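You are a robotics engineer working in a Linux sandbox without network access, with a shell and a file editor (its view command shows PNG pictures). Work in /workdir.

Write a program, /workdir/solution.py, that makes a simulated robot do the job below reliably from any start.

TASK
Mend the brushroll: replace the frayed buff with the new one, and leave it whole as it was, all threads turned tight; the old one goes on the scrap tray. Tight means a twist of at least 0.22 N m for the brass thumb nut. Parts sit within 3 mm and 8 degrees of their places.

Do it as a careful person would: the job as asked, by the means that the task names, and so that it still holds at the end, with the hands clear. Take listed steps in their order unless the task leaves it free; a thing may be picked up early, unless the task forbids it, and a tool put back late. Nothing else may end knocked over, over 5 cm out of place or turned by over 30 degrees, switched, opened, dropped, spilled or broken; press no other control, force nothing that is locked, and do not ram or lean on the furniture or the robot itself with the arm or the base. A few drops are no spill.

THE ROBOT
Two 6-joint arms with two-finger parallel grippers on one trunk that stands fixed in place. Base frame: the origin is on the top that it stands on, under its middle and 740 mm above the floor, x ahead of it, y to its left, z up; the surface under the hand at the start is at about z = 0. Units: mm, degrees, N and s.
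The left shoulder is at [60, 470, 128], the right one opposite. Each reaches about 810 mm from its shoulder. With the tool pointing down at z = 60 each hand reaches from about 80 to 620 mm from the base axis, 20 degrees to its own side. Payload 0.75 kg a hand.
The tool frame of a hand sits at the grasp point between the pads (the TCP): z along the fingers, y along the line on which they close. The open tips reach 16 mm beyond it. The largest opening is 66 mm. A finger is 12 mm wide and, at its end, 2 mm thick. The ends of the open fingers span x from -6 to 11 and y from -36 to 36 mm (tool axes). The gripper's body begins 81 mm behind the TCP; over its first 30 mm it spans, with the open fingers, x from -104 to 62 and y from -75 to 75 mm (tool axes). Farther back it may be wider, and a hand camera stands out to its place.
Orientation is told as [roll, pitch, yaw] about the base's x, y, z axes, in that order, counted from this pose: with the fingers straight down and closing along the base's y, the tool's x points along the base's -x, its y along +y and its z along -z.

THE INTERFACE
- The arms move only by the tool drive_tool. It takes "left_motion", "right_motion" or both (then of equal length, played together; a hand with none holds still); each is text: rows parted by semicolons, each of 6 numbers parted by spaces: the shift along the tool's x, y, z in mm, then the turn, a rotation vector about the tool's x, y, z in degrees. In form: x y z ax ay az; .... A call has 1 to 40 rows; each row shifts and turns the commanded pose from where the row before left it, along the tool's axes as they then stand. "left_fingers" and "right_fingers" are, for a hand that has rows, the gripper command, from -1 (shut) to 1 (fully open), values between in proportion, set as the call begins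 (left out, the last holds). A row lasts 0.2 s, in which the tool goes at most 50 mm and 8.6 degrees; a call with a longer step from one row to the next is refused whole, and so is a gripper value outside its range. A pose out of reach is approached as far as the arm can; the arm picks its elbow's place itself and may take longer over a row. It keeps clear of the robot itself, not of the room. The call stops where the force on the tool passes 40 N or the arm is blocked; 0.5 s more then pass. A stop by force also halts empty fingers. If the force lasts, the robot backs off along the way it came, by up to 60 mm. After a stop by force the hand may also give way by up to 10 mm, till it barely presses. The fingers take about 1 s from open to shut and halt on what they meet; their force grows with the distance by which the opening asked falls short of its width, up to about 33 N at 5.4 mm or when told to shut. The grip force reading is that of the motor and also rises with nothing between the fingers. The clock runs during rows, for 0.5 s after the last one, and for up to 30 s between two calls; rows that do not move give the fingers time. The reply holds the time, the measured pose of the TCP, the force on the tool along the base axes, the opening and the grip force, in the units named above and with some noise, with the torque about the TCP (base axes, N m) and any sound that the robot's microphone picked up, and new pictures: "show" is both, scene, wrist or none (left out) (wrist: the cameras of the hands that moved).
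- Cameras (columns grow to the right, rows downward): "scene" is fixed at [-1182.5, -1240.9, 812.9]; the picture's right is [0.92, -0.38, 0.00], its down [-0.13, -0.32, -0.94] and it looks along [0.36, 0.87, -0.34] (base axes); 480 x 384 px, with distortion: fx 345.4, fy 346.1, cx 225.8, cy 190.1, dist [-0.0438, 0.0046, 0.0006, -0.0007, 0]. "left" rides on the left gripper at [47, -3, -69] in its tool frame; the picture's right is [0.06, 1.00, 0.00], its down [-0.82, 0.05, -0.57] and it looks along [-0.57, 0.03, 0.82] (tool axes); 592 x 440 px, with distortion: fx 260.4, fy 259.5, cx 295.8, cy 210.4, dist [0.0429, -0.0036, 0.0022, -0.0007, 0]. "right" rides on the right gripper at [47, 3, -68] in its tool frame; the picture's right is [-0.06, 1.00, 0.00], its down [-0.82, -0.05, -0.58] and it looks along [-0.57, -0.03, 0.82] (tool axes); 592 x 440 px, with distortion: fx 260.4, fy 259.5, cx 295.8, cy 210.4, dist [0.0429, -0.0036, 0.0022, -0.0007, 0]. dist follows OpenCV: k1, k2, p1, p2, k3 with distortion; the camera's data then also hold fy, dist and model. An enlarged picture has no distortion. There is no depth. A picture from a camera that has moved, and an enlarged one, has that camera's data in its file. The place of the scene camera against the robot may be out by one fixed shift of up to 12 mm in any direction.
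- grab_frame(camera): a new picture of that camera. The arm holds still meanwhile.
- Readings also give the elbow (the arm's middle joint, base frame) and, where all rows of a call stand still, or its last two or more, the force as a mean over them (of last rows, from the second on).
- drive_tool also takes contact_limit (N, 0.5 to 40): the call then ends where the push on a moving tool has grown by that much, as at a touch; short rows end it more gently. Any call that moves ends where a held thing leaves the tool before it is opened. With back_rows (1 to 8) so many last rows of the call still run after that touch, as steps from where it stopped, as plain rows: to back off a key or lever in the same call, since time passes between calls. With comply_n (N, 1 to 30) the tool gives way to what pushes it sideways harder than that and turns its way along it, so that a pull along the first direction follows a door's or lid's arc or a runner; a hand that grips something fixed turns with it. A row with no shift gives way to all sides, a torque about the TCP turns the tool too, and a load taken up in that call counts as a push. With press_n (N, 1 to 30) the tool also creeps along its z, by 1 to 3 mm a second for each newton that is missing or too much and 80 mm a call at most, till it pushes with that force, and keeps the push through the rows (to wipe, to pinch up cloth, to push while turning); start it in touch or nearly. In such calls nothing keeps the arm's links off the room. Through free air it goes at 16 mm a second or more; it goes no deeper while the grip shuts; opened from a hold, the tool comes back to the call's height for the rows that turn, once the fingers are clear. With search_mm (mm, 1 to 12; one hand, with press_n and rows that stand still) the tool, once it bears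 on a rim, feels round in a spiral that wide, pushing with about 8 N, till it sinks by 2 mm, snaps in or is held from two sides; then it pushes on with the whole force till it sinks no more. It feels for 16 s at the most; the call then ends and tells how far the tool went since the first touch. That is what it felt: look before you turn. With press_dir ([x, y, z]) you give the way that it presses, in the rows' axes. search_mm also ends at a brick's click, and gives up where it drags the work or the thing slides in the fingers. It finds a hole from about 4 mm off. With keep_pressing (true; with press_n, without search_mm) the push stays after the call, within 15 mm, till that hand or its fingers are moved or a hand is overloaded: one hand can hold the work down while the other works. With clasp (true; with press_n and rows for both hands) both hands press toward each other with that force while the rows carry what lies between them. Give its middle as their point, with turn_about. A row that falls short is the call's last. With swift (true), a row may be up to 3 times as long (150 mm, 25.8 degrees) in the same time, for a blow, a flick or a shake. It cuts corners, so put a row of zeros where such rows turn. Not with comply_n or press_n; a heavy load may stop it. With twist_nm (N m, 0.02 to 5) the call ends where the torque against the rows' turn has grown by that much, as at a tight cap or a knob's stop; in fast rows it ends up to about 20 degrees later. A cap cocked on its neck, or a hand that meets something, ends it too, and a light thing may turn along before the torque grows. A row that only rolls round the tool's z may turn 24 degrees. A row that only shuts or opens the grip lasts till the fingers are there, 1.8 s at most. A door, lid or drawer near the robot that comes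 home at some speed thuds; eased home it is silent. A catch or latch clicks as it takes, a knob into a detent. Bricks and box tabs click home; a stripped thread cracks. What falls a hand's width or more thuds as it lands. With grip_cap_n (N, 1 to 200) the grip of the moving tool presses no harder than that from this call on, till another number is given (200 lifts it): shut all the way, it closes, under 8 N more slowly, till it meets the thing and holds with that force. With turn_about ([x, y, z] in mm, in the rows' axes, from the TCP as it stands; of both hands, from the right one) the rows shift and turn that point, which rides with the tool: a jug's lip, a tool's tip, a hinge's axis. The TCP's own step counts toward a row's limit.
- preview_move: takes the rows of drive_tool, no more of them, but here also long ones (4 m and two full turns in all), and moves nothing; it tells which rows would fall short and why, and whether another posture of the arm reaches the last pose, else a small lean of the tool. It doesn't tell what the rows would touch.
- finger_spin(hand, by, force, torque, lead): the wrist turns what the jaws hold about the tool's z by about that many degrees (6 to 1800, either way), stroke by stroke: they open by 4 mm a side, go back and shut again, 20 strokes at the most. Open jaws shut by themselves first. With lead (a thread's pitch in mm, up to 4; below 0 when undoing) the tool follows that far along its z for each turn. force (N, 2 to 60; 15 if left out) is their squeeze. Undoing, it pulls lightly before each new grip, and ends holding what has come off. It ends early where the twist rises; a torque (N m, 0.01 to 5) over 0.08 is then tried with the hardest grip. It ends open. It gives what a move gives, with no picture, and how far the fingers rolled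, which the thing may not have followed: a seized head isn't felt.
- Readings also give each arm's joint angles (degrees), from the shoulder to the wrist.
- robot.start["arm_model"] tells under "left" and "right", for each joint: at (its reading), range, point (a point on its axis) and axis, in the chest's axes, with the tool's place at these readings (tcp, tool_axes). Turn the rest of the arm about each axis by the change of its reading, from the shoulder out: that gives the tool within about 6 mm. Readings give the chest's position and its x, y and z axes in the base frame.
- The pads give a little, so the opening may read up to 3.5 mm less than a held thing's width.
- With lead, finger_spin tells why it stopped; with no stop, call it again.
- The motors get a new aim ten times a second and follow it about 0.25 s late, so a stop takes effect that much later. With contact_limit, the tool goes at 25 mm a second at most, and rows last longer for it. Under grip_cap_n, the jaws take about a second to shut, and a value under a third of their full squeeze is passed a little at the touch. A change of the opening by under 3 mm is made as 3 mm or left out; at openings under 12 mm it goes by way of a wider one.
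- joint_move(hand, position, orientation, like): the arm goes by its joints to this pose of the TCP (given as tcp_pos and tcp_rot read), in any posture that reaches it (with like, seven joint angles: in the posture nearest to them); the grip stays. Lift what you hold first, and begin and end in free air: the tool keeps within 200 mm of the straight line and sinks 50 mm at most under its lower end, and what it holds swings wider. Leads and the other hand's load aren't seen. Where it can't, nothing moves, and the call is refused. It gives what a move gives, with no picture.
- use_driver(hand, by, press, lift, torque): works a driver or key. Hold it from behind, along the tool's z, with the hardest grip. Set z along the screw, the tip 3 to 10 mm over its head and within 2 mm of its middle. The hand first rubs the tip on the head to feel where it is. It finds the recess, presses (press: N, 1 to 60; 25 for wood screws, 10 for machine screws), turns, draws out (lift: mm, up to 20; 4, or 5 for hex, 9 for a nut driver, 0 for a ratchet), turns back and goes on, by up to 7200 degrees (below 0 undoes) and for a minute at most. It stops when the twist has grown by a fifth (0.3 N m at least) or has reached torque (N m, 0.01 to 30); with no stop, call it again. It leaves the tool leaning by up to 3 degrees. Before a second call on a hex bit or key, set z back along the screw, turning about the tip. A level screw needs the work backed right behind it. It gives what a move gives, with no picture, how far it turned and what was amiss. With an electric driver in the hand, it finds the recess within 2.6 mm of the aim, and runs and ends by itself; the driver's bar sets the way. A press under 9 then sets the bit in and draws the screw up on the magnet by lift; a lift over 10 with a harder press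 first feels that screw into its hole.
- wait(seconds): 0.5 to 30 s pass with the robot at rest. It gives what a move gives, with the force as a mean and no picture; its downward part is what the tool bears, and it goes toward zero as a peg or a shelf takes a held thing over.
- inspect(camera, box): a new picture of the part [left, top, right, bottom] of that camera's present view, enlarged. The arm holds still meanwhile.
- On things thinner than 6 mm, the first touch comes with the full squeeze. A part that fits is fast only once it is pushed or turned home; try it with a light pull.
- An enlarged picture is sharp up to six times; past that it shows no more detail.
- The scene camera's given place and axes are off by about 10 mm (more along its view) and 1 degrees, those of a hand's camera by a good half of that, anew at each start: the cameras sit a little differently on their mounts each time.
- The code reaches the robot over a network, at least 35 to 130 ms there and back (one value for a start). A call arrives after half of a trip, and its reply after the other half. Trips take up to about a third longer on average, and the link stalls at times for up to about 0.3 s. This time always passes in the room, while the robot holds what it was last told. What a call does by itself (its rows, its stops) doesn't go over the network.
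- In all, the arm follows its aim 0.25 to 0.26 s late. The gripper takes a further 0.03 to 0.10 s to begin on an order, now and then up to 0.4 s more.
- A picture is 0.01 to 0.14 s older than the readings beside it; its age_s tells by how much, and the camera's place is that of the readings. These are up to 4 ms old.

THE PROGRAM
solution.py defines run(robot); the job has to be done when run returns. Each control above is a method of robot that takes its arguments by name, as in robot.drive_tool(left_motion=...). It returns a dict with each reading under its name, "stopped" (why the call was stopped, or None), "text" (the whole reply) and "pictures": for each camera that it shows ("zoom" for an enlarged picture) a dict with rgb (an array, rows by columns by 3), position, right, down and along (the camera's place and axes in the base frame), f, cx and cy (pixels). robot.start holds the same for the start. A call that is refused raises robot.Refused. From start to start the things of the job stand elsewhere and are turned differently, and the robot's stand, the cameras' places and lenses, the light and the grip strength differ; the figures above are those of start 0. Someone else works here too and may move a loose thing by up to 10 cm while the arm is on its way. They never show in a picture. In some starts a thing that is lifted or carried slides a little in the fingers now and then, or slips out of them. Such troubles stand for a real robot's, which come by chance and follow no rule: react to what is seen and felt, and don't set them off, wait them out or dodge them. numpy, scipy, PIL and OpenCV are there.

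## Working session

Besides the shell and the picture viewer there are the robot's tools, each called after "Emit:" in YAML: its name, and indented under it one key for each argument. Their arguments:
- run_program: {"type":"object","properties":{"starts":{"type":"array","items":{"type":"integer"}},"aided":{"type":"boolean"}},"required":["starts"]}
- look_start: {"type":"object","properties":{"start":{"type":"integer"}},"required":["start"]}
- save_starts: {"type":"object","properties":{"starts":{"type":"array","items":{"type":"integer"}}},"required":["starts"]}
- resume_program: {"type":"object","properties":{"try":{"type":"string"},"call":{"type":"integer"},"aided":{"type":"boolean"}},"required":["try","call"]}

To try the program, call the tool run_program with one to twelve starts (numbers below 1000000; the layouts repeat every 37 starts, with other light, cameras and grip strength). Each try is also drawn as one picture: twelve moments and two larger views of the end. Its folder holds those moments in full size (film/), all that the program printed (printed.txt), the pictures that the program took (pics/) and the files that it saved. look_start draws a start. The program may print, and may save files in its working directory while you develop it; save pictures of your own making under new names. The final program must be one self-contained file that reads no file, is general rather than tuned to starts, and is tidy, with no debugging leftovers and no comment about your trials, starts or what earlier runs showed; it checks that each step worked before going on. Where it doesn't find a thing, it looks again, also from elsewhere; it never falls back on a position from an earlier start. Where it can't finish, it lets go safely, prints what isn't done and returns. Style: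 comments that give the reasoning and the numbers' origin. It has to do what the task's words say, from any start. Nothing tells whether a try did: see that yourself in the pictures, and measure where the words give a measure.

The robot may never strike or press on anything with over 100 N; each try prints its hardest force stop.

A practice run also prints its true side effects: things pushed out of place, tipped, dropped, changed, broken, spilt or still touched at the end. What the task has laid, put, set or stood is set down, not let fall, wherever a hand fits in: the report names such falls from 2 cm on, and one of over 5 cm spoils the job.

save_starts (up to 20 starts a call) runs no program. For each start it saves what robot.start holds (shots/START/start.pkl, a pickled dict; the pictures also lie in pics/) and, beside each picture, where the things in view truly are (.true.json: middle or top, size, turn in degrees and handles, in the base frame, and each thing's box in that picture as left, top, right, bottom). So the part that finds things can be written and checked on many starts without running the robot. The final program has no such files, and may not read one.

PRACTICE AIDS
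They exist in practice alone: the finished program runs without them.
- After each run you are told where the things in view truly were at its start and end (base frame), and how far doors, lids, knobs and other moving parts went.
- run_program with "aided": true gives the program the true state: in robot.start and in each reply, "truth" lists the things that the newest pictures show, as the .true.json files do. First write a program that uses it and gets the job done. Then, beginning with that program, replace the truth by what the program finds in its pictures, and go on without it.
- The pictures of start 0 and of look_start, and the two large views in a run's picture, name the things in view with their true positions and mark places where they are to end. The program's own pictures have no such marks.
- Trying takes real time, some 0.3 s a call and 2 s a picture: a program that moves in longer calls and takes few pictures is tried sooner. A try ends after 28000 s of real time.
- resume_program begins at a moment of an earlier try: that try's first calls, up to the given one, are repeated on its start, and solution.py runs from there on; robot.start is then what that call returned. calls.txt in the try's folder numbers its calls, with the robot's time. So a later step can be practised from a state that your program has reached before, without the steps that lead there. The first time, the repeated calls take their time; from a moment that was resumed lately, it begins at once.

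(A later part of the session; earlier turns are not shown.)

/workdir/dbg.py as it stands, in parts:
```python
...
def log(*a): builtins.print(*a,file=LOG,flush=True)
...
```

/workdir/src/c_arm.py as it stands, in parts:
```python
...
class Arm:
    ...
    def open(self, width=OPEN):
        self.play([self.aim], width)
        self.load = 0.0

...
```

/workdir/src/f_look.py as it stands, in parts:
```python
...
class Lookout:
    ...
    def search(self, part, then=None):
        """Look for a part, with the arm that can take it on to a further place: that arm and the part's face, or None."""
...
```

Emit:
run_program:
  starts: [22,26,30,32,31,96,100,104,106]
  aided: true

```text
start 22: the program ran to its end; ended at 3005 s after 1212 calls; force stops 0; side effects: none; picture: runs/042_start22/film.png
truly, at the start (base frame, mm): brushroll stand middle [251.0, 100.0, 67.0], turned -93.0 degrees; black bristle ring middle [250.0, 100.0, 42.0], turned -93.0 degrees; black bristle ring middle [251.0, 100.0, 60.0], turned -93.0 degrees; tan bristle ring middle [252.0, 100.0, 96.0], turned -93.0 degrees; clamping flange middle [252.0, 99.0, 111.0], turned -93.0 degrees; brass thumb nut middle [252.0, 99.0, 126.0], turned -93.0 degrees; frayed buff middle [251.0, 100.0, 78.0], turned -93.0 degrees; scrap tray middle [240.0, -256.0, 12.0], turned -41.0 degrees; brushroll leaflet middle [506.0, 110.0, 133.0], turned -98.0 degrees; forest cut-out middle [408.0, 401.0, 58.0], turned -96.0 degrees; fir cut-out middle [327.0, 440.0, 59.0], turned -96.0 degrees; moose cut-out middle [237.0, 398.0, 41.0], turned -96.0 degrees; gift box leaflet middle [492.0, -359.0, 133.0], turned 84.0 degrees; green gift box right front ear middle [651.0, -146.0, 2.0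], turned to -0.0 degrees (shut 90.0, open 0.0); flameless candle middle [442.0, 568.0, 23.0], turned -96.0 degrees; green gift box right side middle [639.0, -248.0, 2.0], turned to 0.0 degrees (shut 90.0, open 0.0)
truly, at the end (base frame, mm): brushroll stand middle [184.0, 87.0, 65.0], turned -25.0 degrees; black bristle ring middle [184.0, 87.0, 40.0], turned -27.0 degrees; black bristle ring middle [184.0, 87.0, 58.0], turned -27.0 degrees; buff middle [184.0, 87.0, 76.0], turned -26.0 degrees; tan bristle ring middle [184.0, 87.0, 94.0], turned -26.0 degrees; clamping flange middle [184.0, 87.0, 109.0], turned -26.0 degrees; brass thumb nut middle [184.0, 87.0, 124.0], turned -100.0 degrees; frayed buff middle [177.0, -231.0, 13.0], turned -50.0 degrees; scrap tray middle [176.0, -231.0, 12.0], turned -41.0 degrees; fir cut-out middle [327.0, 440.0, 59.0], turned -96.0 degrees; shortbread middle [280.0, -490.0, 10.0], turned -11.0 degrees; forest cut-out middle [408.0, 401.0, 58.0], turned -96.0 degrees; gift box leaflet middle [492.0, -359.0, 133.0], turned 84.0 degrees; slotted scene base middle [317.0, 613.0, 15.0], turned -96.0 degrees; brushroll leaflet middle [506.0, 110.0, 133.0], turned -98.0 degrees
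truly, parts that move: green gift box right front ear turns from 90 (shut) to 0 (open) degrees: -0 at the start, -0 to -0 on the way, -0 at the end; green gift box right side turns from 90 (shut) to 0 (open) degrees: 0 at the start, 0 to 0 on the way, 0 at the end
something is in the way under the frayed buff.
the hand felt its load go.
The brushroll has its new buff, the nut is tight, and the frayed buff is on the scrap tray.

start 26: the program ran to its end; ended at 2674 s after 792 calls; force stops 0; side effects: none; picture: runs/042_start26/film.png
truly, at the start (base frame, mm): brushroll stand middle [321.0, 9.0, 66.0], turned -99.0 degrees; black bristle ring middle [321.0, 9.0, 41.0], turned -99.0 degrees; black bristle ring middle [321.0, 9.0, 59.0], turned -99.0 degrees; tan bristle ring middle [321.0, 9.0, 95.0], turned -99.0 degrees; clamping flange middle [321.0, 9.0, 110.0], turned -99.0 degrees; brass thumb nut middle [321.0, 8.0, 125.0], turned -99.0 degrees; frayed buff middle [321.0, 9.0, 77.0], turned -99.0 degrees; scrap tray middle [216.0, -197.0, 12.0], turned 151.0 degrees; brushroll leaflet middle [554.0, 185.0, 133.0], turned -86.0 degrees; gift box leaflet middle [552.0, -294.0, 133.0], turned 90.0 degrees; moose cut-out middle [207.0, 426.0, 41.0], turned -90.0 degrees; forest cut-out middle [377.0, 450.0, 58.0], turned -90.0 degrees; shortbread middle [357.0, -450.0, 10.0], turned -4.0 degrees; green gift box right side middle [684.0, -166.0, 2.0], turned to 0.0 degrees (shut 90.0, open 0.0)
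truly, at the end (base frame, mm): brushroll stand middle [330.0, -4.0, 78.0], turned -102.0 degrees; black bristle ring middle [328.0, 1.0, 54.0], turned -102.0 degrees; black bristle ring middle [329.0, -2.0, 72.0], turned -102.0 degrees; tan bristle ring middle [332.0, -10.0, 107.0], turned -102.0 degrees; clamping flange middle [334.0, -13.0, 121.0], turned -102.0 degrees; brass thumb nut middle [335.0, -16.0, 137.0], turned -106.0 degrees; frayed buff middle [331.0, -6.0, 89.0], turned -102.0 degrees; scrap tray middle [216.0, -197.0, 12.0], turned 151.0 degrees; moose cut-out middle [207.0, 426.0, 41.0], turned -90.0 degrees; fir cut-out middle [291.0, 479.0, 59.0], turned -90.0 degrees; forest cut-out middle [377.0, 450.0, 58.0], turned -90.0 degrees; shortbread middle [357.0, -450.0, 10.0], turned -4.0 degrees; slotted scene base middle [260.0, 649.0, 15.0], turned -90.0 degrees; flameless candle middle [390.0, 620.0, 23.0], turned -90.0 degrees; gift box leaflet middle [552.0, -294.0, 133.0], turned 90.0 degrees; brushroll leaflet middle [554.0, 185.0, 133.0], turned -86.0 degrees
truly, parts that move: green gift box right side turns from 90 (shut) to 0 (open) degrees: 0 at the start, 0 to 0 on the way, 0 at the end; green gift box right front ear turns from 90 (shut) to 0 (open) degrees: -0 at the start, -0 to -0 on the way, -0 at the end
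Stopped: the new buff is neither on the table nor to be got from under the stand. Not done: new buff ready, thumb nut aside, flange aside, tan ring aside, frayed buff on the scrap tray, new buff on the spindle, tan ring on the spindle, flange on the spindle, thumb nut on the spindle.

start 30: the program ran to its end; ended at 2796 s after 1129 calls; force stops 0; side effects: none; picture: runs/042_start30/film.png
truly, at the start (base frame, mm): brushroll stand middle [226.0, 92.0, 67.0], turned -63.0 degrees; black bristle ring middle [226.0, 91.0, 43.0], turned -63.0 degrees; black bristle ring middle [226.0, 91.0, 61.0], turned -63.0 degrees; buff middle [236.0, 54.0, 12.0], turned -90.0 degrees; tan bristle ring middle [225.0, 93.0, 96.0], turned -63.0 degrees; clamping flange middle [225.0, 93.0, 111.0], turned -63.0 degrees; brass thumb nut middle [225.0, 94.0, 127.0], turned -63.0 degrees; frayed buff middle [225.0, 92.0, 79.0], turned -63.0 degrees; scrap tray middle [142.0, -122.0, 12.0], turned -20.0 degrees; forest cut-out middle [383.0, 333.0, 58.0], turned -90.0 degrees; fir cut-out middle [298.0, 363.0, 59.0], turned -90.0 degrees; brushroll leaflet middle [513.0, 48.0, 133.0], turned -91.0 degrees; flameless candle middle [398.0, 503.0, 23.0], turned -90.0 degrees; slotted scene base middle [268.0, 533.0, 15.0], turned -90.0 degrees; forest scene leaflet middle [552.0, 533.0, 133.0], turned -90.0 degrees
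truly, at the end (base frame, mm): brushroll stand middle [231.0, 49.0, 65.0], turned -76.0 degrees; black bristle ring middle [231.0, 50.0, 40.0], turned -76.0 degrees; black bristle ring middle [231.0, 49.0, 58.0], turned -76.0 degrees; buff middle [231.0, 49.0, 76.0], turned -78.0 degrees; tan bristle ring middle [231.0, 49.0, 94.0], turned -76.0 degrees; clamping flange middle [232.0, 50.0, 109.0], turned -76.0 degrees; brass thumb nut middle [231.0, 49.0, 124.0], turned -67.0 degrees; frayed buff middle [148.0, -125.0, 13.0], turned -110.0 degrees; scrap tray middle [142.0, -122.0, 12.0], turned -20.0 degrees; fir cut-out middle [298.0, 363.0, 59.0], turned -90.0 degrees; forest cut-out middle [383.0, 333.0, 58.0], turned -90.0 degrees; slotted scene base middle [268.0, 533.0, 15.0], turned -90.0 degrees; shortbread middle [355.0, -567.0, 10.0], turned -5.0 degrees; gift box leaflet middle [552.0, -412.0, 133.0], turned 90.0 degrees; forest scene leaflet middle [552.0, 533.0, 133.0], turned -90.0 degrees
the frayed buff has been moved.
The brushroll has its new buff, the nut is tight, and the frayed buff is on the scrap tray.

start 32: the program ran to its end; ended at 2784 s after 1073 calls; force stops 1, the hardest at 45 N; side effects: none; picture: runs/042_start32/film.png
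truly, at the start (base frame, mm): brushroll stand middle [186.0, 164.0, 67.0], turned -67.0 degrees; black bristle ring middle [185.0, 165.0, 42.0], turned -67.0 degrees; tan bristle ring middle [186.0, 163.0, 96.0], turned -67.0 degrees; frayed buff middle [186.0, 163.0, 78.0], turned -67.0 degrees; scrap tray middle [206.0, -116.0, 12.0], turned 98.0 degrees; fir cut-out middle [286.0, 457.0, 59.0], turned -89.0 degrees; forest cut-out middle [371.0, 429.0, 58.0], turned -89.0 degrees; moose cut-out middle [202.0, 402.0, 41.0], turned -89.0 degrees; flameless candle middle [382.0, 599.0, 23.0], turned -89.0 degrees; shortbread middle [368.0, -472.0, 10.0], turned -3.0 degrees; forest scene leaflet middle [535.0, 633.0, 133.0], turned -89.0 degrees; slotted scene base middle [251.0, 626.0, 15.0], turned -89.0 degrees; gift box leaflet middle [560.0, -311.0, 133.0], turned 91.0 degrees; brushroll leaflet middle [488.0, 133.0, 133.0], turned -81.0 degrees
truly, at the end (base frame, mm): brushroll stand middle [211.0, 181.0, 65.0], turned -59.0 degrees; black bristle ring middle [211.0, 181.0, 40.0], turned -60.0 degrees; black bristle ring middle [211.0, 181.0, 58.0], turned -60.0 degrees; buff middle [184.0, 66.0, 9.0], turned -127.0 degrees; tan bristle ring middle [211.0, 182.0, 94.0], turned -60.0 degrees; clamping flange middle [211.0, 182.0, 109.0], turned -59.0 degrees; brass thumb nut middle [211.0, 181.0, 124.0], turned -58.0 degrees; frayed buff middle [211.0, 182.0, 76.0], turned -60.0 degrees; scrap tray middle [206.0, -116.0, 12.0], turned 98.0 degrees; moose cut-out middle [202.0, 402.0, 41.0], turned -89.0 degrees; fir cut-out middle [286.0, 457.0, 59.0], turned -89.0 degrees; forest cut-out middle [371.0, 429.0, 58.0], turned -89.0 degrees; shortbread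 middle [368.0, -472.0, 10.0], turned -3.0 degrees; slotted scene base middle [251.0, 626.0, 15.0], turned -89.0 degrees; flameless candle middle [382.0, 599.0, 23.0], turned -89.0 degrees; gift box leaflet middle [560.0, -311.0, 133.0], turned 91.0 degrees
Stopped: the new buff is neither on the table nor to be got from under the stand. Not done: new buff ready, thumb nut aside, flange aside, tan ring aside, frayed buff on the scrap tray, new buff on the spindle, tan ring on the spindle, flange on the spindle, thumb nut on the spindle.

start 31: the program ran to its end; ended at 2222 s after 941 calls; force stops 0; side effects: none; picture: runs/042_start31/film.png
truly, at the start (base frame, mm): brushroll stand middle [209.0, 78.0, 66.0], turned -111.0 degrees; black bristle ring middle [209.0, 79.0, 42.0], turned -111.0 degrees; black bristle ring middle [209.0, 79.0, 60.0], turned -111.0 degrees; tan bristle ring middle [210.0, 78.0, 96.0], turned -111.0 degrees; frayed buff middle [209.0, 78.0, 78.0], turned -111.0 degrees; scrap tray middle [303.0, -195.0, 12.0], turned 10.0 degrees; brushroll leaflet middle [528.0, 95.0, 133.0], turned -92.0 degrees; forest cut-out middle [385.0, 366.0, 58.0], turned -90.0 degrees; fir cut-out middle [300.0, 396.0, 59.0], turned -90.0 degrees; gift box leaflet middle [549.0, -381.0, 133.0], turned 90.0 degrees; green gift box right front ear middle [684.0, -152.0, 2.0], turned to -0.0 degrees (shut 90.0, open 0.0)
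truly, at the end (base frame, mm): brushroll stand middle [219.0, 99.0, 65.0], turned -91.0 degrees; black bristle ring middle [220.0, 99.0, 40.0], turned -92.0 degrees; black bristle ring middle [219.0, 99.0, 58.0], turned -92.0 degrees; buff middle [219.0, 99.0, 76.0], turned -2.0 degrees; tan bristle ring middle [219.0, 99.0, 94.0], turned -92.0 degrees; clamping flange middle [220.0, 99.0, 109.0], turned -92.0 degrees; brass thumb nut middle [219.0, 99.0, 124.0], turned -139.0 degrees; frayed buff middle [306.0, -196.0, 13.0], turned -110.0 degrees; scrap tray middle [303.0, -195.0, 12.0], turned 10.0 degrees; fir cut-out middle [300.0, 396.0, 59.0], turned -90.0 degrees; forest cut-out middle [385.0, 366.0, 58.0], turned -90.0 degrees; slotted scene base middle [271.0, 566.0, 15.0], turned -90.0 degrees; shortbread middle [351.0, -534.0, 10.0], turned -5.0 degrees; flameless candle middle [401.0, 536.0, 23.0], turned -90.0 degrees; gift box leaflet middle [549.0, -381.0, 133.0], turned 90.0 degrees; forest scene leaflet middle [555.0, 564.0, 133.0], turned -90.0 degrees
truly, parts that move: green gift box right front ear turns from 90 (shut) to 0 (open) degrees: -0 at the start, -0 to -0 on the way, -0 at the end
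the hand felt its load go.
the hand felt its load go.
the hand felt its load go.
the hand felt its load go.
The brushroll has its new buff, the nut is tight, and the frayed buff is on the scrap tray.

start 96: the program ran to its end; ended at 3132 s after 1306 calls; force stops 0; side effects: none; picture: runs/042_start96/film.png
truly, at the start (base frame, mm): brushroll stand middle [251.0, 100.0, 67.0], turned -93.0 degrees; black bristle ring middle [250.0, 100.0, 42.0], turned -93.0 degrees; black bristle ring middle [251.0, 100.0, 60.0], turned -93.0 degrees; tan bristle ring middle [252.0, 100.0, 96.0], turned -93.0 degrees; clamping flange middle [252.0, 99.0, 111.0], turned -93.0 degrees; brass thumb nut middle [252.0, 99.0, 126.0], turned -93.0 degrees; frayed buff middle [251.0, 100.0, 78.0], turned -93.0 degrees; scrap tray middle [240.0, -256.0, 12.0], turned -41.0 degrees; brushroll leaflet middle [506.0, 110.0, 133.0], turned -98.0 degrees; moose cut-out middle [237.0, 398.0, 41.0], turned -96.0 degrees; forest cut-out middle [408.0, 401.0, 58.0], turned -96.0 degrees; fir cut-out middle [327.0, 440.0, 59.0], turned -96.0 degrees; gift box leaflet middle [492.0, -359.0, 133.0], turned 84.0 degrees; green gift box right front ear middle [651.0, -146.0, 2.0], turned to -0.0 degrees (shut 90.0, open 0.0); green gift box right side middle [639.0, -248.0, 2.0], turned to 0.0 degrees (shut 90.0, open 0.0)
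truly, at the end (base frame, mm): brushroll stand middle [186.0, 101.0, 65.0], turned -25.0 degrees; black bristle ring middle [186.0, 100.0, 40.0], turned -26.0 degrees; black bristle ring middle [186.0, 100.0, 58.0], turned -27.0 degrees; buff middle [186.0, 100.0, 76.0], turned 66.0 degrees; tan bristle ring middle [186.0, 100.0, 94.0], turned -24.0 degrees; clamping flange middle [186.0, 100.0, 109.0], turned -24.0 degrees; brass thumb nut middle [186.0, 101.0, 124.0], turned 17.0 degrees; frayed buff middle [240.0, -259.0, 13.0], turned -33.0 degrees; scrap tray middle [240.0, -256.0, 12.0], turned -41.0 degrees; fir cut-out middle [327.0, 440.0, 59.0], turned -96.0 degrees; forest cut-out middle [408.0, 401.0, 58.0], turned -96.0 degrees; shortbread middle [280.0, -490.0, 10.0], turned -11.0 degrees; gift box leaflet middle [492.0, -359.0, 133.0], turned 84.0 degrees; slotted scene base middle [317.0, 613.0, 15.0], turned -96.0 degrees; flameless candle middle [442.0, 568.0, 23.0], turned -96.0 degrees; brushroll leaflet middle [506.0, 110.0, 133.0], turned -98.0 degrees
truly, parts that move: green gift box right front ear turns from 90 (shut) to 0 (open) degrees: -0 at the start, -0 to -0 on the way, -0 at the end; green gift box right side turns from 90 (shut) to 0 (open) degrees: 0 at the start, 0 to 0 on the way, 0 at the end
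the new buff does not go down the spindle.
the new buff sits badly in the hand.
the hand felt its load go.
the hand felt its load go.
the thumb nut has been moved.
The brushroll has its new buff, the nut is tight, and the frayed buff is on the scrap tray.

start 100: the program ran to its end; ended at 3825 s after 1476 calls; force stops 0; side effects: none; picture: runs/042_start100/film.png
truly, at the start (base frame, mm): brushroll stand middle [321.0, 9.0, 66.0], turned -99.0 degrees; black bristle ring middle [321.0, 9.0, 41.0], turned -99.0 degrees; black bristle ring middle [321.0, 9.0, 59.0], turned -99.0 degrees; tan bristle ring middle [321.0, 9.0, 95.0], turned -99.0 degrees; clamping flange middle [321.0, 9.0, 110.0], turned -99.0 degrees; brass thumb nut middle [321.0, 8.0, 125.0], turned -99.0 degrees; frayed buff middle [321.0, 9.0, 77.0], turned -99.0 degrees; scrap tray middle [216.0, -197.0, 12.0], turned 151.0 degrees; gift box leaflet middle [552.0, -294.0, 133.0], turned 90.0 degrees; brushroll leaflet middle [554.0, 185.0, 133.0], turned -86.0 degrees; shortbread middle [357.0, -450.0, 10.0], turned -4.0 degrees; moose cut-out middle [207.0, 426.0, 41.0], turned -90.0 degrees; forest cut-out middle [377.0, 450.0, 58.0], turned -90.0 degrees; fir cut-out middle [291.0, 479.0, 59.0], turned -90.0 degrees
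truly, at the end (base frame, mm): brushroll stand middle [327.0, 46.0, 65.0], turned -84.0 degrees; black bristle ring middle [327.0, 46.0, 40.0], turned -84.0 degrees; black bristle ring middle [326.0, 46.0, 58.0], turned -84.0 degrees; buff middle [327.0, 46.0, 76.0], turned -84.0 degrees; tan bristle ring middle [327.0, 46.0, 94.0], turned -84.0 degrees; clamping flange middle [327.0, 46.0, 109.0], turned -84.0 degrees; brass thumb nut middle [327.0, 46.0, 124.0], turned 31.0 degrees; frayed buff middle [250.0, -282.0, 13.0], turned -139.0 degrees; scrap tray middle [247.0, -282.0, 12.0], turned 149.0 degrees; moose cut-out middle [207.0, 426.0, 41.0], turned -90.0 degrees; fir cut-out middle [291.0, 479.0, 59.0], turned -90.0 degrees; forest cut-out middle [377.0, 450.0, 58.0], turned -90.0 degrees; shortbread middle [357.0, -450.0, 10.0], turned -4.0 degrees; slotted scene base middle [260.0, 649.0, 15.0], turned -90.0 degrees; gift box leaflet middle [552.0, -294.0, 133.0], turned 90.0 degrees; brushroll leaflet middle [554.0, 185.0, 133.0], turned -86.0 degrees
truly, parts that move: green gift box right front ear turns from 90 (shut) to 0 (open) degrees: -0 at the start, -0 to -0 on the way, -0 at the end
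something is in the way under the frayed buff.
the hand felt its load go.
the hand felt its load go.
The brushroll has its new buff, the nut is tight, and the frayed buff is on the scrap tray.

start 104: the program ran to its end; ended at 2971 s after 1193 calls; force stops 0; side effects: none; picture: runs/042_start104/film.png
truly, at the start (base frame, mm): brushroll stand middle [225.0, 92.0, 67.0], turned -63.0 degrees; black bristle ring middle [226.0, 91.0, 43.0], turned -63.0 degrees; black bristle ring middle [226.0, 92.0, 61.0], turned -63.0 degrees; buff middle [236.0, 54.0, 12.0], turned -90.0 degrees; tan bristle ring middle [225.0, 93.0, 96.0], turned -63.0 degrees; clamping flange middle [225.0, 94.0, 111.0], turned -63.0 degrees; brass thumb nut middle [225.0, 94.0, 127.0], turned -63.0 degrees; frayed buff middle [225.0, 92.0, 79.0], turned -63.0 degrees; scrap tray middle [142.0, -122.0, 12.0], turned -20.0 degrees; forest cut-out middle [383.0, 333.0, 58.0], turned -90.0 degrees; fir cut-out middle [298.0, 363.0, 59.0], turned -90.0 degrees; moose cut-out middle [213.0, 311.0, 41.0], turned -90.0 degrees; brushroll leaflet middle [513.0, 48.0, 133.0], turned -91.0 degrees; flameless candle middle [398.0, 503.0, 23.0], turned -90.0 degrees; slotted scene base middle [268.0, 533.0, 15.0], turned -90.0 degrees; forest scene leaflet middle [552.0, 533.0, 133.0], turned -90.0 degrees
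truly, at the end (base frame, mm): brushroll stand middle [233.0, 47.0, 65.0], turned -70.0 degrees; black bristle ring middle [232.0, 48.0, 40.0], turned -68.0 degrees; black bristle ring middle [232.0, 48.0, 58.0], turned -68.0 degrees; buff middle [233.0, 47.0, 76.0], turned -72.0 degrees; tan bristle ring middle [233.0, 47.0, 94.0], turned -70.0 degrees; clamping flange middle [232.0, 48.0, 109.0], turned -71.0 degrees; brass thumb nut middle [233.0, 47.0, 124.0], turned -80.0 degrees; frayed buff middle [144.0, -120.0, 13.0], turned -103.0 degrees; scrap tray middle [139.0, -124.0, 12.0], turned -20.0 degrees; moose cut-out middle [213.0, 311.0, 41.0], turned -90.0 degrees; forest cut-out middle [383.0, 333.0, 58.0], turned -90.0 degrees; slotted scene base middle [268.0, 533.0, 15.0], turned -90.0 degrees; shortbread middle [355.0, -567.0, 10.0], turned -5.0 degrees; gift box leaflet middle [552.0, -412.0, 133.0], turned 90.0 degrees; forest scene leaflet middle [552.0, 533.0, 133.0], turned -90.0 degrees
the hand felt its load go.
The brushroll has its new buff, the nut is tight, and the frayed buff is on the scrap tray.

start 106: the program ran to its end; ended at 3252 s after 1457 calls; force stops 2, the hardest at 46 N; side effects: none; picture: runs/042_start106/film.png
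truly, at the start (base frame, mm): brushroll stand middle [186.0, 164.0, 67.0], turned -67.0 degrees; black bristle ring middle [185.0, 165.0, 42.0], turned -67.0 degrees; black bristle ring middle [186.0, 164.0, 60.0], turned -67.0 degrees; tan bristle ring middle [186.0, 163.0, 96.0], turned -67.0 degrees; brass thumb nut middle [186.0, 162.0, 127.0], turned -67.0 degrees; frayed buff middle [186.0, 163.0, 78.0], turned -67.0 degrees; scrap tray middle [206.0, -116.0, 12.0], turned 98.0 degrees; forest cut-out middle [371.0, 429.0, 58.0], turned -89.0 degrees; fir cut-out middle [286.0, 457.0, 59.0], turned -89.0 degrees; moose cut-out middle [202.0, 402.0, 41.0], turned -89.0 degrees; flameless candle middle [382.0, 599.0, 23.0], turned -89.0 degrees; forest scene leaflet middle [535.0, 633.0, 133.0], turned -89.0 degrees; shortbread middle [368.0, -472.0, 10.0], turned -3.0 degrees; slotted scene base middle [251.0, 626.0, 15.0], turned -89.0 degrees; brushroll leaflet middle [488.0, 133.0, 133.0], turned -81.0 degrees; gift box leaflet middle [560.0, -311.0, 133.0], turned 91.0 degrees
truly, at the end (base frame, mm): brushroll stand middle [215.0, 188.0, 65.0], turned -58.0 degrees; black bristle ring middle [215.0, 188.0, 40.0], turned -57.0 degrees; black bristle ring middle [215.0, 188.0, 58.0], turned -57.0 degrees; buff middle [215.0, 188.0, 76.0], turned -59.0 degrees; tan bristle ring middle [215.0, 188.0, 94.0], turned -59.0 degrees; clamping flange middle [215.0, 189.0, 109.0], turned -59.0 degrees; brass thumb nut middle [215.0, 188.0, 124.0], turned -31.0 degrees; frayed buff middle [210.0, -115.0, 13.0], turned -46.0 degrees; scrap tray middle [206.0, -116.0, 12.0], turned 98.0 degrees; moose cut-out middle [202.0, 402.0, 41.0], turned -89.0 degrees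; fir cut-out middle [286.0, 457.0, 59.0], turned -89.0 degrees; forest cut-out middle [371.0, 429.0, 58.0], turned -89.0 degrees; shortbread middle [368.0, -472.0, 10.0], turned -3.0 degrees; slotted scene base middle [251.0, 626.0, 15.0], turned -89.0 degrees; flameless candle middle [382.0, 599.0, 23.0], turned -89.0 degrees; gift box leaflet middle [560.0, -311.0, 133.0], turned 91.0 degrees
the frayed buff sits badly in the hand.
the hand felt its load go.
the hand felt its load go.
The brushroll has its new buff, the nut is tight, and the frayed buff is on the scrap tray.
```

```bash
cd /workdir && cat > rounds.py <<'EOF'
import sys,re
for d in sys.argv[1:]:
    print('==',d); S=B=''; line=''
    for l in open(f'runs/{d}/log.txt'):
        l=re.sub(r'\.0\b','',l.strip()).replace(',','')
        if l.startswith('TRUE brushroll'): S=l[21:]
        elif l.startswith('TRUE buff'): B=l[10:]
        elif l.startswith('at foot'):
            if line: print(line)
            m=l.split(); d_=m[-2][:3]
            line=f'{m[-1][:5]} S{S} B{B} d={d_}'
        elif l.startswith('SEE stand'): line+=' sh'+re.search(r'share (\S+)',l)[1]
        elif l.startswith('SEE aslant') and line.count('sh')==0 and 'as' not in line: line+=' as'+re.search(r'share (\S+)',l)[1]
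        elif l.startswith('pressing'): line+=' P'+re.search(r't=(\d+)',l)[1]+'@'+re.findall(r'\[([^]]*)\]',l)[1].split()[2]
        elif l.startswith('waited'): line+='.'
        elif l.startswith('pinched'): line+=' pinch'+re.search(r' w (\S+)',l)[1]
        elif l.startswith('STOPPED'): line+=' STOP'
        elif l.startswith('regrip'): line+=' regrip'+re.search(r' w (\S+)',l)[1]
        elif l.startswith('gripped'): break
    print(line)
EOF
python rounds.py 042_start{22,96,26,100,30,104,32,106,31}
```

```text
== 042_start22
10:24 S[251 100 67] -93 2 B d=Fal as0.04 sh0.89 P817@0...
10:43 S[246 96 67] -88 2 B d=Fal sh0.86 P890@-45...
10:47 S[240 92 67] -83 2 B d=Fal sh0.88 P963@-90.3..........
11:07 S[221 82 68] -69 2 B d=Fal sh0.87 P1110@-134.9........
11:23 S[198 70 67] -47 2 B[209 116 10] -16 5 d=Fal sh0.85 P1234@0..........
11:46 S[174 66 66] -27 1 B[204 110 10] 15 5 d=53. sh0.90 P1383@-124.5..........
11:59 S[169 64 75] -24 9 B[206 118 8] 27 1 d=53. sh0.90 P1530@57.2...............
12:10 S[171 62 73] -26 8 B[214 131 8] 32 1 d=71. sh0.90 P1736@54.4....
12:13 S[174 61 73] -28 7 B[217 134 8] 33 0 d=76. as0.46 sh0.89 pinch45.8
12:16 S[182 80 72] -27 7 B[234 166 14] 32 13 d=94. as0.79 sh0.92 pinch46.3
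12:18 S[184 87 65] -25 0 B[253 203 9] 35 0 d=Fal
== 042_start96
10:24 S[251 100 67] -93 2 B d=Fal as0.08 sh0.87 P1014@0.1..
10:47 S[248 98 67] -90 2 B d=Fal sh0.85 P1075@-44.9..........
11:04 S[232 89 67] -78 2 B d=Fal sh0.85 P1219@-90.1..........
11:22 S[209 79 67] -61 2 B d=Fal sh0.86 P1364@-135.4..........
11:42 S[179 68 67] -36 2 B[206 111 10] 0 6 d=Fal sh0.87 P1506@0........
11:58 S[164 62 75] -23 9 B[201 109 8] 21 1 d=Fal sh0.92 P1633@56...............
12:10 S[167 59 74] -26 8 B[211 122 8] 26 1 d=66. sh0.92 P1836@55.3........
12:17 S[169 57 73] -28 7 B[216 127 8] 28 1 d=75. as0.47 sh0.89 pinch45
12:20 S[178 79 72] -27 7 B[229 162 10] 32 4 d=88. as0.64 sh0.90 pinch45
12:22 S[186 100 65] -24 0 B[250 203 9] 35 0 d=109
== 042_start26
10:24 S[321 8 66] -99 1 B[299 48 11] -73 4 d=Fal as0.02 sh0.86 P804@0.1..........
10:51 S[322 9 67] -100 2 B[302 44 11] -70 4 d=Fal sh0.89 P948@-45..........
11:03 S[321 9 69] -99 3 B[302 44 11] -70 4 d=Fal sh0.92 P1093@-90.....
11:10 S[321 7 83] -99 1 B[302 44 11] -70 4 d=Fal sh0.92 P1191@-138.3..........
11:21 S[341 20 82] -94 1 B[302 44 11] -70 4 d=Fal sh0.90 P1339@2.8..........
11:30 S[320 17 83] -94 1 B[302 44 11] -70 4 d=Fal sh0.87
11:30 S[320 17 83] -94 1 B[302 44 11] -70 4 d=Fal sh0.88 P1530@-91.1..........
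11:37 S[320 44 80] -92 0 B[302 44 11] -70 4 d=Fal sh0.85 P1682@-132.8..........
11:45 S[305 19 80] -98 0 B[302 44 11] -70 4 d=Fal sh0.87 P1832@-1.4..........
11:53 S[338 14 82] -78 2 B[302 44 11] -70 4 d=Fal sh0.94 P1983@-43.6..........
12:01 S[326 32 83] -64 1 B[302 44 11] -70 4 d=Fal sh0.90 P2136@-89.1..........
12:09 S[330 -4 78] -102 13 B[302 44 11] -70 4 d=Fal sh0.97
12:09 S[330 -4 78] -102 13 B[302 44 11] -70 4 d=Fal sh0.97
12:09 S[330 -4 78] -102 13 B[302 44 11] -70 4 d=Fal sh0.97
12:10 S[330 -4 78] -102 13 B[302 44 11] -70 4 d=Fal sh0.97
12:10 S[330 -4 78] -102 13 B[302 44 11] -70 4 d=Fal sh0.99
12:10 S[330 -4 78] -102 13 B[302 44 11] -70 4 d=Fal sh0.97
12:11 S[330 -4 78] -102 13 B[302 44 11] -70 4 d=Fal sh0.97
12:11 S[330 -4 78] -102 13 B[302 44 11] -70 4 d=Fal sh0.99
12:11 S[330 -4 78] -102 13 B[302 44 11] -70 4 d=Fal sh0.97
12:12 S[330 -4 78] -102 13 B[302 44 11] -70 4 d=Fal sh0.97
12:12 S[330 -4 78] -102 13 B[302 44 11] -70 4 d=Fal sh0.96
12:12 S[330 -4 78] -102 13 B[302 44 11] -70 4 d=Fal sh0.97
12:13 S[330 -4 78] -102 13 B[302 44 11] -70 4 d=Fal sh0.95
12:13 S[330 -4 78] -102 13 B[302 44 11] -70 4 d=Fal sh0.97
12:13 S[330 -4 78] -102 13 B[302 44 11] -70 4 d=Fal sh0.98
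12:14 S[330 -4 78] -102 13 B[302 44 11] -70 4 d=Fal sh0.97
12:14 S[330 -4 78] -102 13 B[302 44 11] -70 4 d=Fal sh0.98
12:14 S[330 -4 78] -102 13 B[302 44 11] -70 4 d=Fal sh0.98
12:15 S[330 -4 78] -102 13 B[302 44 11] -70 4 d=Fal sh0.97
== 042_start100
10:24 S[321 8 66] -99 1 B[299 48 11] -73 4 d=Fal as-0.00 sh0.85 P932@0.3..........
10:59 S[322 10 67] -100 2 B[299 48 11] -73 4 d=Fal sh0.88 P1078@-45..........
11:11 S[321 10 69] -100 3 B[299 48 11] -73 4 d=Fal sh0.92 P1222@-90.1......
11:18 S[322 10 83] -100 1 B[299 48 11] -73 4 d=Fal sh0.89 P1329@-138.2..........
11:27 S[342 24 83] -89 1 B[299 48 11] -73 4 d=Fal sh0.91 P1482@2.6..........
11:36 S[327 25 83] -90 1 B[299 48 11] -73 4 d=Fal sh0.90
11:36 S[327 25 83] -90 1 B[299 48 11] -73 4 d=Fal sh0.89 P1672@-90.9..........
11:44 S[330 54 80] -76 0 B[299 48 11] -73 4 d=Fal sh0.87 P1826@-132..........
11:51 S[321 38 80] -77 0 B[299 48 11] -73 4 d=Fal sh0.88 P1978@-0.1..........
11:58 S[352 36 79] -80 13 B[299 48 11] -73 4 d=Fal sh0.97 P2129@169.5...............
12:07 S[351 32 76] -77 10 B[283 42 13] -52 9 d=58. sh0.94 P2329@174.2..............
12:16 S[350 26 73] -73 8 B[271 37 10] -45 6 d=72. as0.44 sh0.97 pinch45.9
12:18 S[340 36 73] -78 7 B[253 52 10] -48 5 d=79. as0.59 sh0.93 pinch44.5
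12:20 S[333 43 72] -82 6 B[235 67 11] -49 7 d=95. as0.86 sh0.93 pinch47.2
12:22 S[326 46 65] -84 0 B[197 77 9] -50 0 d=Fal
== 042_start30
10:24 S[226 92 67] -63 2 B[236 54 12] -90 7 d=Fal as0.03 sh0.85 P935@0.2..........
11:04 S[227 91 67] -71 2 B[233 52 12] -102 7 d=Fal sh0.83 P1082@-45.1..........
11:27 S[228 93 67] -71 2 B[233 53 12] -106 7 d=Fal sh0.84 P1228@-90.....
11:40 S[236 98 67] -75 2 B[236 47 11] -111 4 d=Fal sh0.85 P1320@-135.1..
11:43 S[241 105 77] -69 11 B[241 46 9] -107 1 d=Fal sh0.75 P1378@-85.7...............
11:55 S[242 104 75] -68 9 B[243 27 9] -106 0 d=66 sh0.78 P1575@-85.6........
12:01 S[243 103 73] -68 7 B[244 20 7] -106 1 d=76. as0.43 sh0.73 pinch47.2
12:04 S[237 78 73] -72 7 B[233 -17 11] -108 6 d=88. as0.59 sh0.72 pinch45.1
12:06 S[231 49 65] -76 0 B[226 -56 9] -118 0 d=106
== 042_start104
10:24 S[225 92 67] -63 2 B[236 54 12] -90 7 d=Fal as0.03 sh0.83 P958@0.4..........
10:54 S[226 92 67] -65 2 B[235 53 12] -96 7 d=Fal sh0.81 P1105@-44.8..........
11:05 S[225 93 67] -66 2 B[235 54 12] -101 7 d=Fal sh0.82 P1250@-90.1..........
11:17 S[227 95 67] -69 2 B[234 55 12] -109 7 d=Fal sh0.82 P1395@-135.3.......
11:26 S[240 104 77] -63 11 B[244 46 9] -106 0 d=Fal sh0.82 P1506@-84...............
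11:37 S[242 104 75] -62 9 B[246 26 9] -106 0 d=68. sh0.84 P1704@-84.9.......
11:43 S[243 103 73] -62 7 B[247 19 7] -107 1 d=74. as0.42 sh0.74 pinch45.3
11:45 S[238 73 72] -67 7 B[236 -24 8] -107 0 d=86 as0.72 sh0.78 pinch46.9
11:48 S[233 47 65] -70 0 B[235 -64 9] -111 0 d=108
== 042_start32
10:24 S[186 164 67] -67 2 B d=Fal as0.03 sh0.90 regrip40.2
10:44 S[186 164 67] -67 2 B d=Fal sh0.87 regrip40.5
10:45 S[186 164 67] -67 2 B d=Fal sh0.90 regrip40.5
10:46 S[186 164 67] -67 2 B d=Fal sh0.87 regrip40.5
10:46 S[186 164 67] -67 2 B d=Fal sh0.92 regrip40.2
10:47 S[186 164 67] -67 2 B d=Fal sh0.92 regrip40.5
10:48 S[185 164 67] -67 2 B d=Fal sh0.88 regrip40.5
10:49 S[185 164 67] -67 2 B d=Fal sh0.91 regrip40.5
10:49 S[185 164 67] -68 2 B d=Fal sh0.90 regrip40.5
10:50 S[185 164 67] -68 2 B d=Fal sh0.90 regrip40.5
10:51 S[185 164 67] -68 2 B d=Fal sh0.90 regrip40.2
10:52 S[185 164 67] -68 2 B d=Fal sh0.90 regrip40.5
10:53 S[185 165 67] -68 2 B d=Fal sh0.92 regrip40.5
10:53 S[185 164 67] -68 2 B d=Fal sh0.90 regrip40.5
10:54 S[185 164 67] -68 2 B d=Fal sh0.88 regrip40.5
10:55 S[185 165 67] -68 2 B d=Fal sh0.92 regrip40.5
10:56 S[185 165 67] -68 2 B d=Fal sh0.92 regrip40.5
10:57 S[185 165 67] -68 2 B d=Fal sh0.91 regrip40.5
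10:58 S[185 165 67] -68 2 B d=Fal sh0.91 regrip40.5
10:58 S[185 165 67] -68 2 B d=Fal sh0.92 regrip40.2
10:59 S[185 165 67] -68 2 B d=Fal sh0.90 regrip40.5
11:00 S[185 165 67] -68 2 B d=Fal sh0.92 regrip40.5
11:01 S[185 165 67] -68 2 B d=Fal sh0.90 regrip40.5
11:02 S[185 165 67] -68 2 B d=Fal sh0.89 regrip40.5
11:02 S[185 165 67] -68 2 B d=Fal sh0.90 P1894@2.1..........
11:20 S[185 168 68] -67 2 B d=Fal sh0.91 P2034@-43.7..........
11:40 S[187 187 68] -69 3 B d=Fal sh0.89 P2179@-88.4..........
11:54 S[203 201 75] -69 10 B[189 144 8] -119 1 d=Fal sh0.86 P2326@-100.8...............
12:07 S[205 200 74] -67 8 B[187 129 8] -122 1 d=62. sh0.85 P2524@-97............
12:16 S[208 198 73] -64 7 B[187 117 8] -123 1 d=74. as0.49 sh0.88 pinch45.1
== 042_start106
10:24 S[186 164 67] -67 2 B d=Fal as0.04 sh0.88 regrip40.5
10:44 S[186 163 67] -67 2 B d=Fal sh0.90 regrip40.5
10:44 S[186 163 67] -67 2 B d=Fal sh0.86 regrip40.5
10:45 S[186 163 67] -67 2 B d=Fal sh0.85 regrip40.5
10:46 S[186 163 67] -67 2 B d=Fal sh0.88 regrip40.3
10:47 S[186 163 67] -67 2 B d=Fal sh0.85 regrip40.5
10:48 S[186 164 67] -67 2 B d=Fal sh0.85 regrip40.5
10:49 S[186 164 67] -67 2 B d=Fal sh0.86 regrip40.5
10:49 S[186 164 67] -67 2 B d=Fal sh0.83 regrip40.3
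10:50 S[186 164 67] -67 2 B d=Fal sh0.84 regrip40.5
10:51 S[186 164 67] -67 2 B d=Fal sh0.86 regrip40.5
10:52 S[185 164 67] -68 2 B d=Fal sh0.88 STOP P1366@-135.4..........
11:13 S[188 172 68] -69 3 B d=Fal sh0.88 P1510@-0.3..........
11:31 S[193 193 67] -74 2 B d=Fal sh0.81 P1658@-44.8...
11:37 S[205 202 75] -68 10 B[193 146 8] -113 1 d=Fal sh0.73 P1727@-100.5...............
11:48 S[210 200 74] -63 8 B[192 129 8] -116 1 d=62. sh0.68 P1928@-94.7...........
11:57 S[217 197 73] -60 8 B[190 119 8] -119 1 d=75. as0.44 sh0.81 pinch45.4
11:59 S[215 188 65] -58 0 B[181 63 9] -113 0 d=Fal
== 042_start31
10:24 S[209 78 66] -111 1 B[175 119 11] -66 4 d=53. sh0.83 P148@-48.3..........
10:41 S[209 83 66] -112 1 B[177 121 11] -69 4 d=Fal sh0.88 P292@-45..........
10:58 S[210 84 68] -114 2 B[182 112 10] -69 3 d=Fal sh0.90 P437@-90.3..........
11:14 S[208 89 80] -114 1 B[190 98 8] -62 0 d=Fal sh0.91 P588@-135.6..........
11:21 S[232 103 77] -92 11 B[184 92 12] -46 10 d=Fal sh0.96 P733@8.1...............
11:39 S[231 100 74] -91 9 B[164 88 11] -49 7 d=58. sh0.94 P935@11.4..............
11:55 S[232 96 73] -88 8 B[151 81 11] -48 6 d=75. as0.41 sh0.94 pinch47.4
11:57 S[226 97 72] -89 7 B[126 82 16] -49 19 d=95. as0.68 sh0.94 pinch46.7
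11:59 S[220 98 65] -92 0 B[90 79 9] -47 0 d=Fal
```

View /workdir/runs/042_start22/film.png

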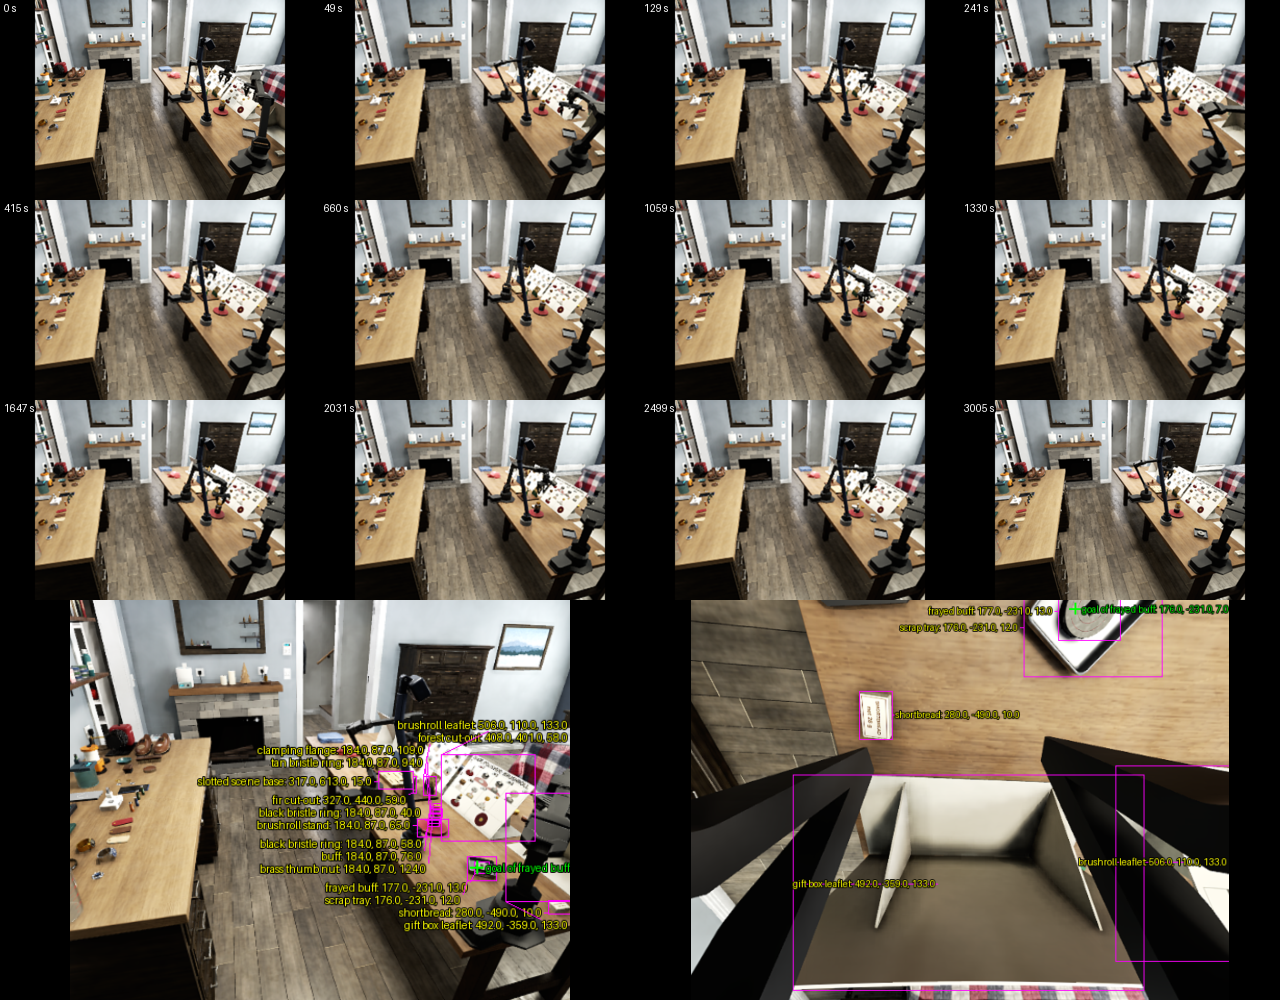

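```bash
cd /workdir && ./lg 042_start22 "glide\|TRUE \(tan\|clamp\|brass\|frayed\|scrap\)" | sed -n '/pressing c.* t=963/,/pressing c.* t=1234/p' | sed 's/\.0\b//g; s/,//g' | cut -c1-120; ./lg 042_start32 "TRUE \(tan\|clamp\|frayed\|scrap\)" | grep -m1 -B14 regrip | sed 's/\.0\b//g; s/,//g' | cut -c1-120; grep -h -B3 STOPPED runs/042_start{32,106}/log.txt | grep -v "left the" | grep -B3 "STOPPED" | sed 's/ lag \[[^]]*\]//' | cut -c1-170
```

```text
pressing c358 t=963 l [234.7 88.2 134.1] [-0.1 -0.1 -90.3] F [-2.3 2.4 13.4] Tz 0.07 w 33.4 22.2 
 TRUE brushroll stand [237 89 67] -79 2
waited c359 t=974 l [233 86.4 132.1] [-0 -0.3 -90.7] F [-2.5 1 11.1] Tz 0.08 w 33.4 22.6 
 TRUE brushroll stand [234 88 67] -77 2
waited c360 t=984 l [230.4 85 131.1] [-0.2 -0.4 -90.9] F [-4.3 1.1 8.5] Tz 0.09 w 33.1 21.4 
 TRUE brushroll stand [231 87 67] -75 2
waited c361 t=995 l [227.8 83.7 130.7] [-0.4 -0.4 -91.1] F [-4 -1.4 7.5] Tz 0.12 w 32.9 20.8 
 TRUE brushroll stand [229 87 67] -74 2
waited c362 t=1005 l [225.9 82.7 130.8] [-0.6 -0.5 -91.3] F [-3.6 -2.8 11.3] Tz 0.1 w 32.4 19.9 
 TRUE brushroll stand [228 86 67] -73 2
waited c363 t=1016 l [224.3 81.9 131.3] [-0.6 -0.6 -91.4] F [-3 -2.9 12.2] Tz 0.12 w 32.4 19.4 
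 TRUE brushroll stand [226 86 67] -72 2
waited c364 t=1027 l [222.9 81.2 131.2] [-0.7 -0.7 -91.5] F [-5.3 -2.3 12.9] Tz 0.15 w 32.4 19.3 
 TRUE brushroll stand [225 85 67] -71 2
waited c365 t=1037 l [221.9 80.8 131.1] [-0.8 -0.7 -91.6] F [-6.9 -2 8.7] Tz 0.08 w 32.4 19.8 
 TRUE brushroll stand [224 85 67] -71 2
waited c366 t=1048 l [220.7 80.4 131] [-0.9 -0.7 -91.7] F [-4.8 -3 12.6] Tz 0.15 w 32.4 18.9 
 TRUE brushroll stand [223 85 67] -70 2
waited c367 t=1059 l [219.7 80.3 131.1] [-0.9 -0.8 -91.8] F [-4.7 -3.7 12.5] Tz 0.13 w 32.4 19.6 
 TRUE brushroll stand [222 84 67] -69 2
waited c368 t=1069 l [218.9 79.8 131] [-0.9 -0.8 -91.9] F [-4.2 -2.7 11.8] Tz 0.13 w 32.4 19.5 
 TRUE brushroll stand [221 82 68] -69 2
at foot [214. 84. 0.] None False 11:07:36
 SEE stand v155 thumb nut [217 78.5 136.7] n [ 0.01 -0.04 1. ] share 0.87 score 0.79 y1 side 34.5
 TRUE brushroll stand [220 82 67] -68 2
 TRUE brushroll stand [220 82 68] -68 2
pressing c391 t=1110 l [216 78.2 138] [-0.3 -0.2 -134.9] F [-3.4 2.7 14.3] Tz 0.13 w 33.6 22.5 
 TRUE brushroll stand [217 79 68] -63 2
waited c392 t=1121 l [213.7 76.5 135.4] [-0.2 -0.3 -135.3] F [-1.9 1.1 10.7] Tz 0.12 w 33.4 22.7 
 TRUE brushroll stand [214 76 68] -60 3
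waited c393 t=1132 l [211.4 74.5 133.7] [-0.3 -0.5 -135.5] F [-2.2 -3 9.6] Tz 0.09 w 33.4 22.5 
 TRUE brushroll stand [210 74 67] -57 2
waited c394 t=1142 l [208 73.4 133.1] [-0.5 -0.6 -135.9] F [-3.4 -2.5 9.8] Tz 0.13 w 33.4 21.8 
 TRUE brushroll stand [209 73 68] -55 2
waited c395 t=1153 l [207.3 72.8 133.2] [-0.3 -0.7 -136.1] F [-1.5 -2.8 8.2] Tz 0.11 w 33.4 21.9 
 TRUE brushroll stand [207 71 68] -52 3
waited c396 t=1164 l [207.9 72.4 133.6] [-0.2 -0.7 -136.1] F [-2.6 -3.3 7.8] Tz 0.1 w 32.4 19.5 
 TRUE brushroll stand [205 68 69] -50 4
waited c397 t=1174 l [207 71.8 134.7] [-0.1 -0.8 -136.2] F [-3.5 -2.3 8.6] Tz 0.09 w 32.4 19 
 TRUE brushroll stand [205 68 70] -50 4
waited c398 t=1185 l [207.6 72.1 135.2] [0.1 -0.6 -136.2] F [-2.3 -2.6 8.4] Tz 0.08 w 32.4 19.3 
 TRUE brushroll stand [201 70 67] -48 2
waited c399 t=1195 l [203.5 72.9 132.9] [-0.7 -0.8 -136.4] F [-6 -1.5 9] Tz 0.03 w 31.2 25.2 
 TRUE brushroll stand [200 70 67] -48 2
 TRUE brushroll stand [198 70 67] -47 2
 TRUE buff [209 116 10] -16 5
at foot [192. 70. 0.] None False 11:23:09
 SEE stand v159 thumb nut [193.9 65.7 134.9] n [-0. -0.02 1. ] share 0.85 score 0.77 y1 side 29.3
 TRUE buff [209 116 10] -15 5
 TRUE buff [208 116 10] -15 4
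pressing c421 t=1234 l [195.2 67 134.3] [0.5 -0.3 0] F [-2.2 3.4 11.7] Tz 0.02 w 33.1 21.5 
 SEE sight v144 new buff [382.8 304.4 1.9] n [-0.01 -0.01 1. ] share 0.07 score 0.09 y0 side 9.8
 SEE aslant v145 new buff [374.1 293.1 36.5] n [0.95 0.14 0.28] share 0.04 score 0.00 y0 side 0
 SEE sight v151 new buff [289.7 667.4 15.6] n [ 0.14 -0.13 0.98] share 0.17 score 0.16 y0 side 4
 SEE sight v152 new buff [290.5 673.3 16.7] n [ 0.09 -0.09 0.99] share 0.17 score 0.17 y0 side -0.3
 SEE aslant v153 new buff [314.7 664.5 45.2] n [0.9 0.05 0.43] share -0.03 score 0.00 y0 side 0
 SEE sight v159 new buff [288.5 680.7 25] n [0.33 0. 0.95] share 0.12 score 0.13 y0 side 6.9
 SEE sight v160 new buff [289.4 680.4 16.9] n [ 0.13 -0.07 0.99] share 0.16 score 0.14 y0 side 6.8
 SEE aslant v161 new buff [317.5 672.4 42.7] n [ 0.94 -0.04 0.33] share 0.06 score 0.00 y0 side 0
 SEE sight v167 new buff [186.1 -105.1 24.1] n [ 0.01 -0.01 1. ] share 0.10 score 0.19 y0 side -9
 SEE sight v168 new buff [185.1 -107.1 24] n [-0.01 0. 1. ] share 0.09 score 0.19 y0 side 0.5
 SEE aslant v169 new buff [226.1 -153.3 33.1] n [ 0.07 -0.79 0.61] share 0.01 score 0.00 y0 side 0
 SEE stand v175 thumb nut [186.5 161.4 135.5] n [-0. -0.04 1. ] share 0.90 score 0.75 y1 side 43.5
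 glide c367 t=986 l [189.6 162.4 128.3] [1 -0.5 0.4] F [-0.3 -0.2 0.9] Tz -0.01 w 65.9 0 
 glide c368 t=987 l [188 161.4 125] [0.6 -0.1 0.4] F [0.8 -2 1.3] Tz 0.04 w 65.9 0.1 
regrip c369 t=989 l [187.7 162.2 123.6] [0.7 -0.1 0.4] F [0.5 0.2 2.5] Tz 0.01 w 40.2 22 
      TRUE clamping flange [186.0, 161.0, 110.0] -68.0 2
      TRUE brass thumb nut [186.0, 161.0, 127.0] -61.0 2
      TRUE frayed buff [186.0, 163.0, 78.0] -67.0 2
STOPPED c584 t=1366 l [185.3 160.1 132.0] [0.1 0.4 -135.4] F [-0.7 -1.4 6.3] Tz 0.0 w 32.9 22.6 stopped in row 2 (left hand): the force on the tool passed its limit at 42
--
      TRUE brass thumb nut [215.0, 188.0, 125.0] -165.0 0
run down c1432 t=3215 l [215.9 189.4 138.7] [0.9 1.1 150.7] F [0.3 -0.2 0.4] Tz 0.07 w 32.5 19.4  
      TRUE brass thumb nut [215.0, 188.0, 124.0] -17.0 0
STOPPED c1436 t=3227 l [216.0 189.4 139.4] [1.1 -0.9 -121.9] F [0.1 0.3 -0.5] Tz -0.24 w 32.5 19.1 stopped in row 22 (left hand): the torque grew by the amount asked; the
```

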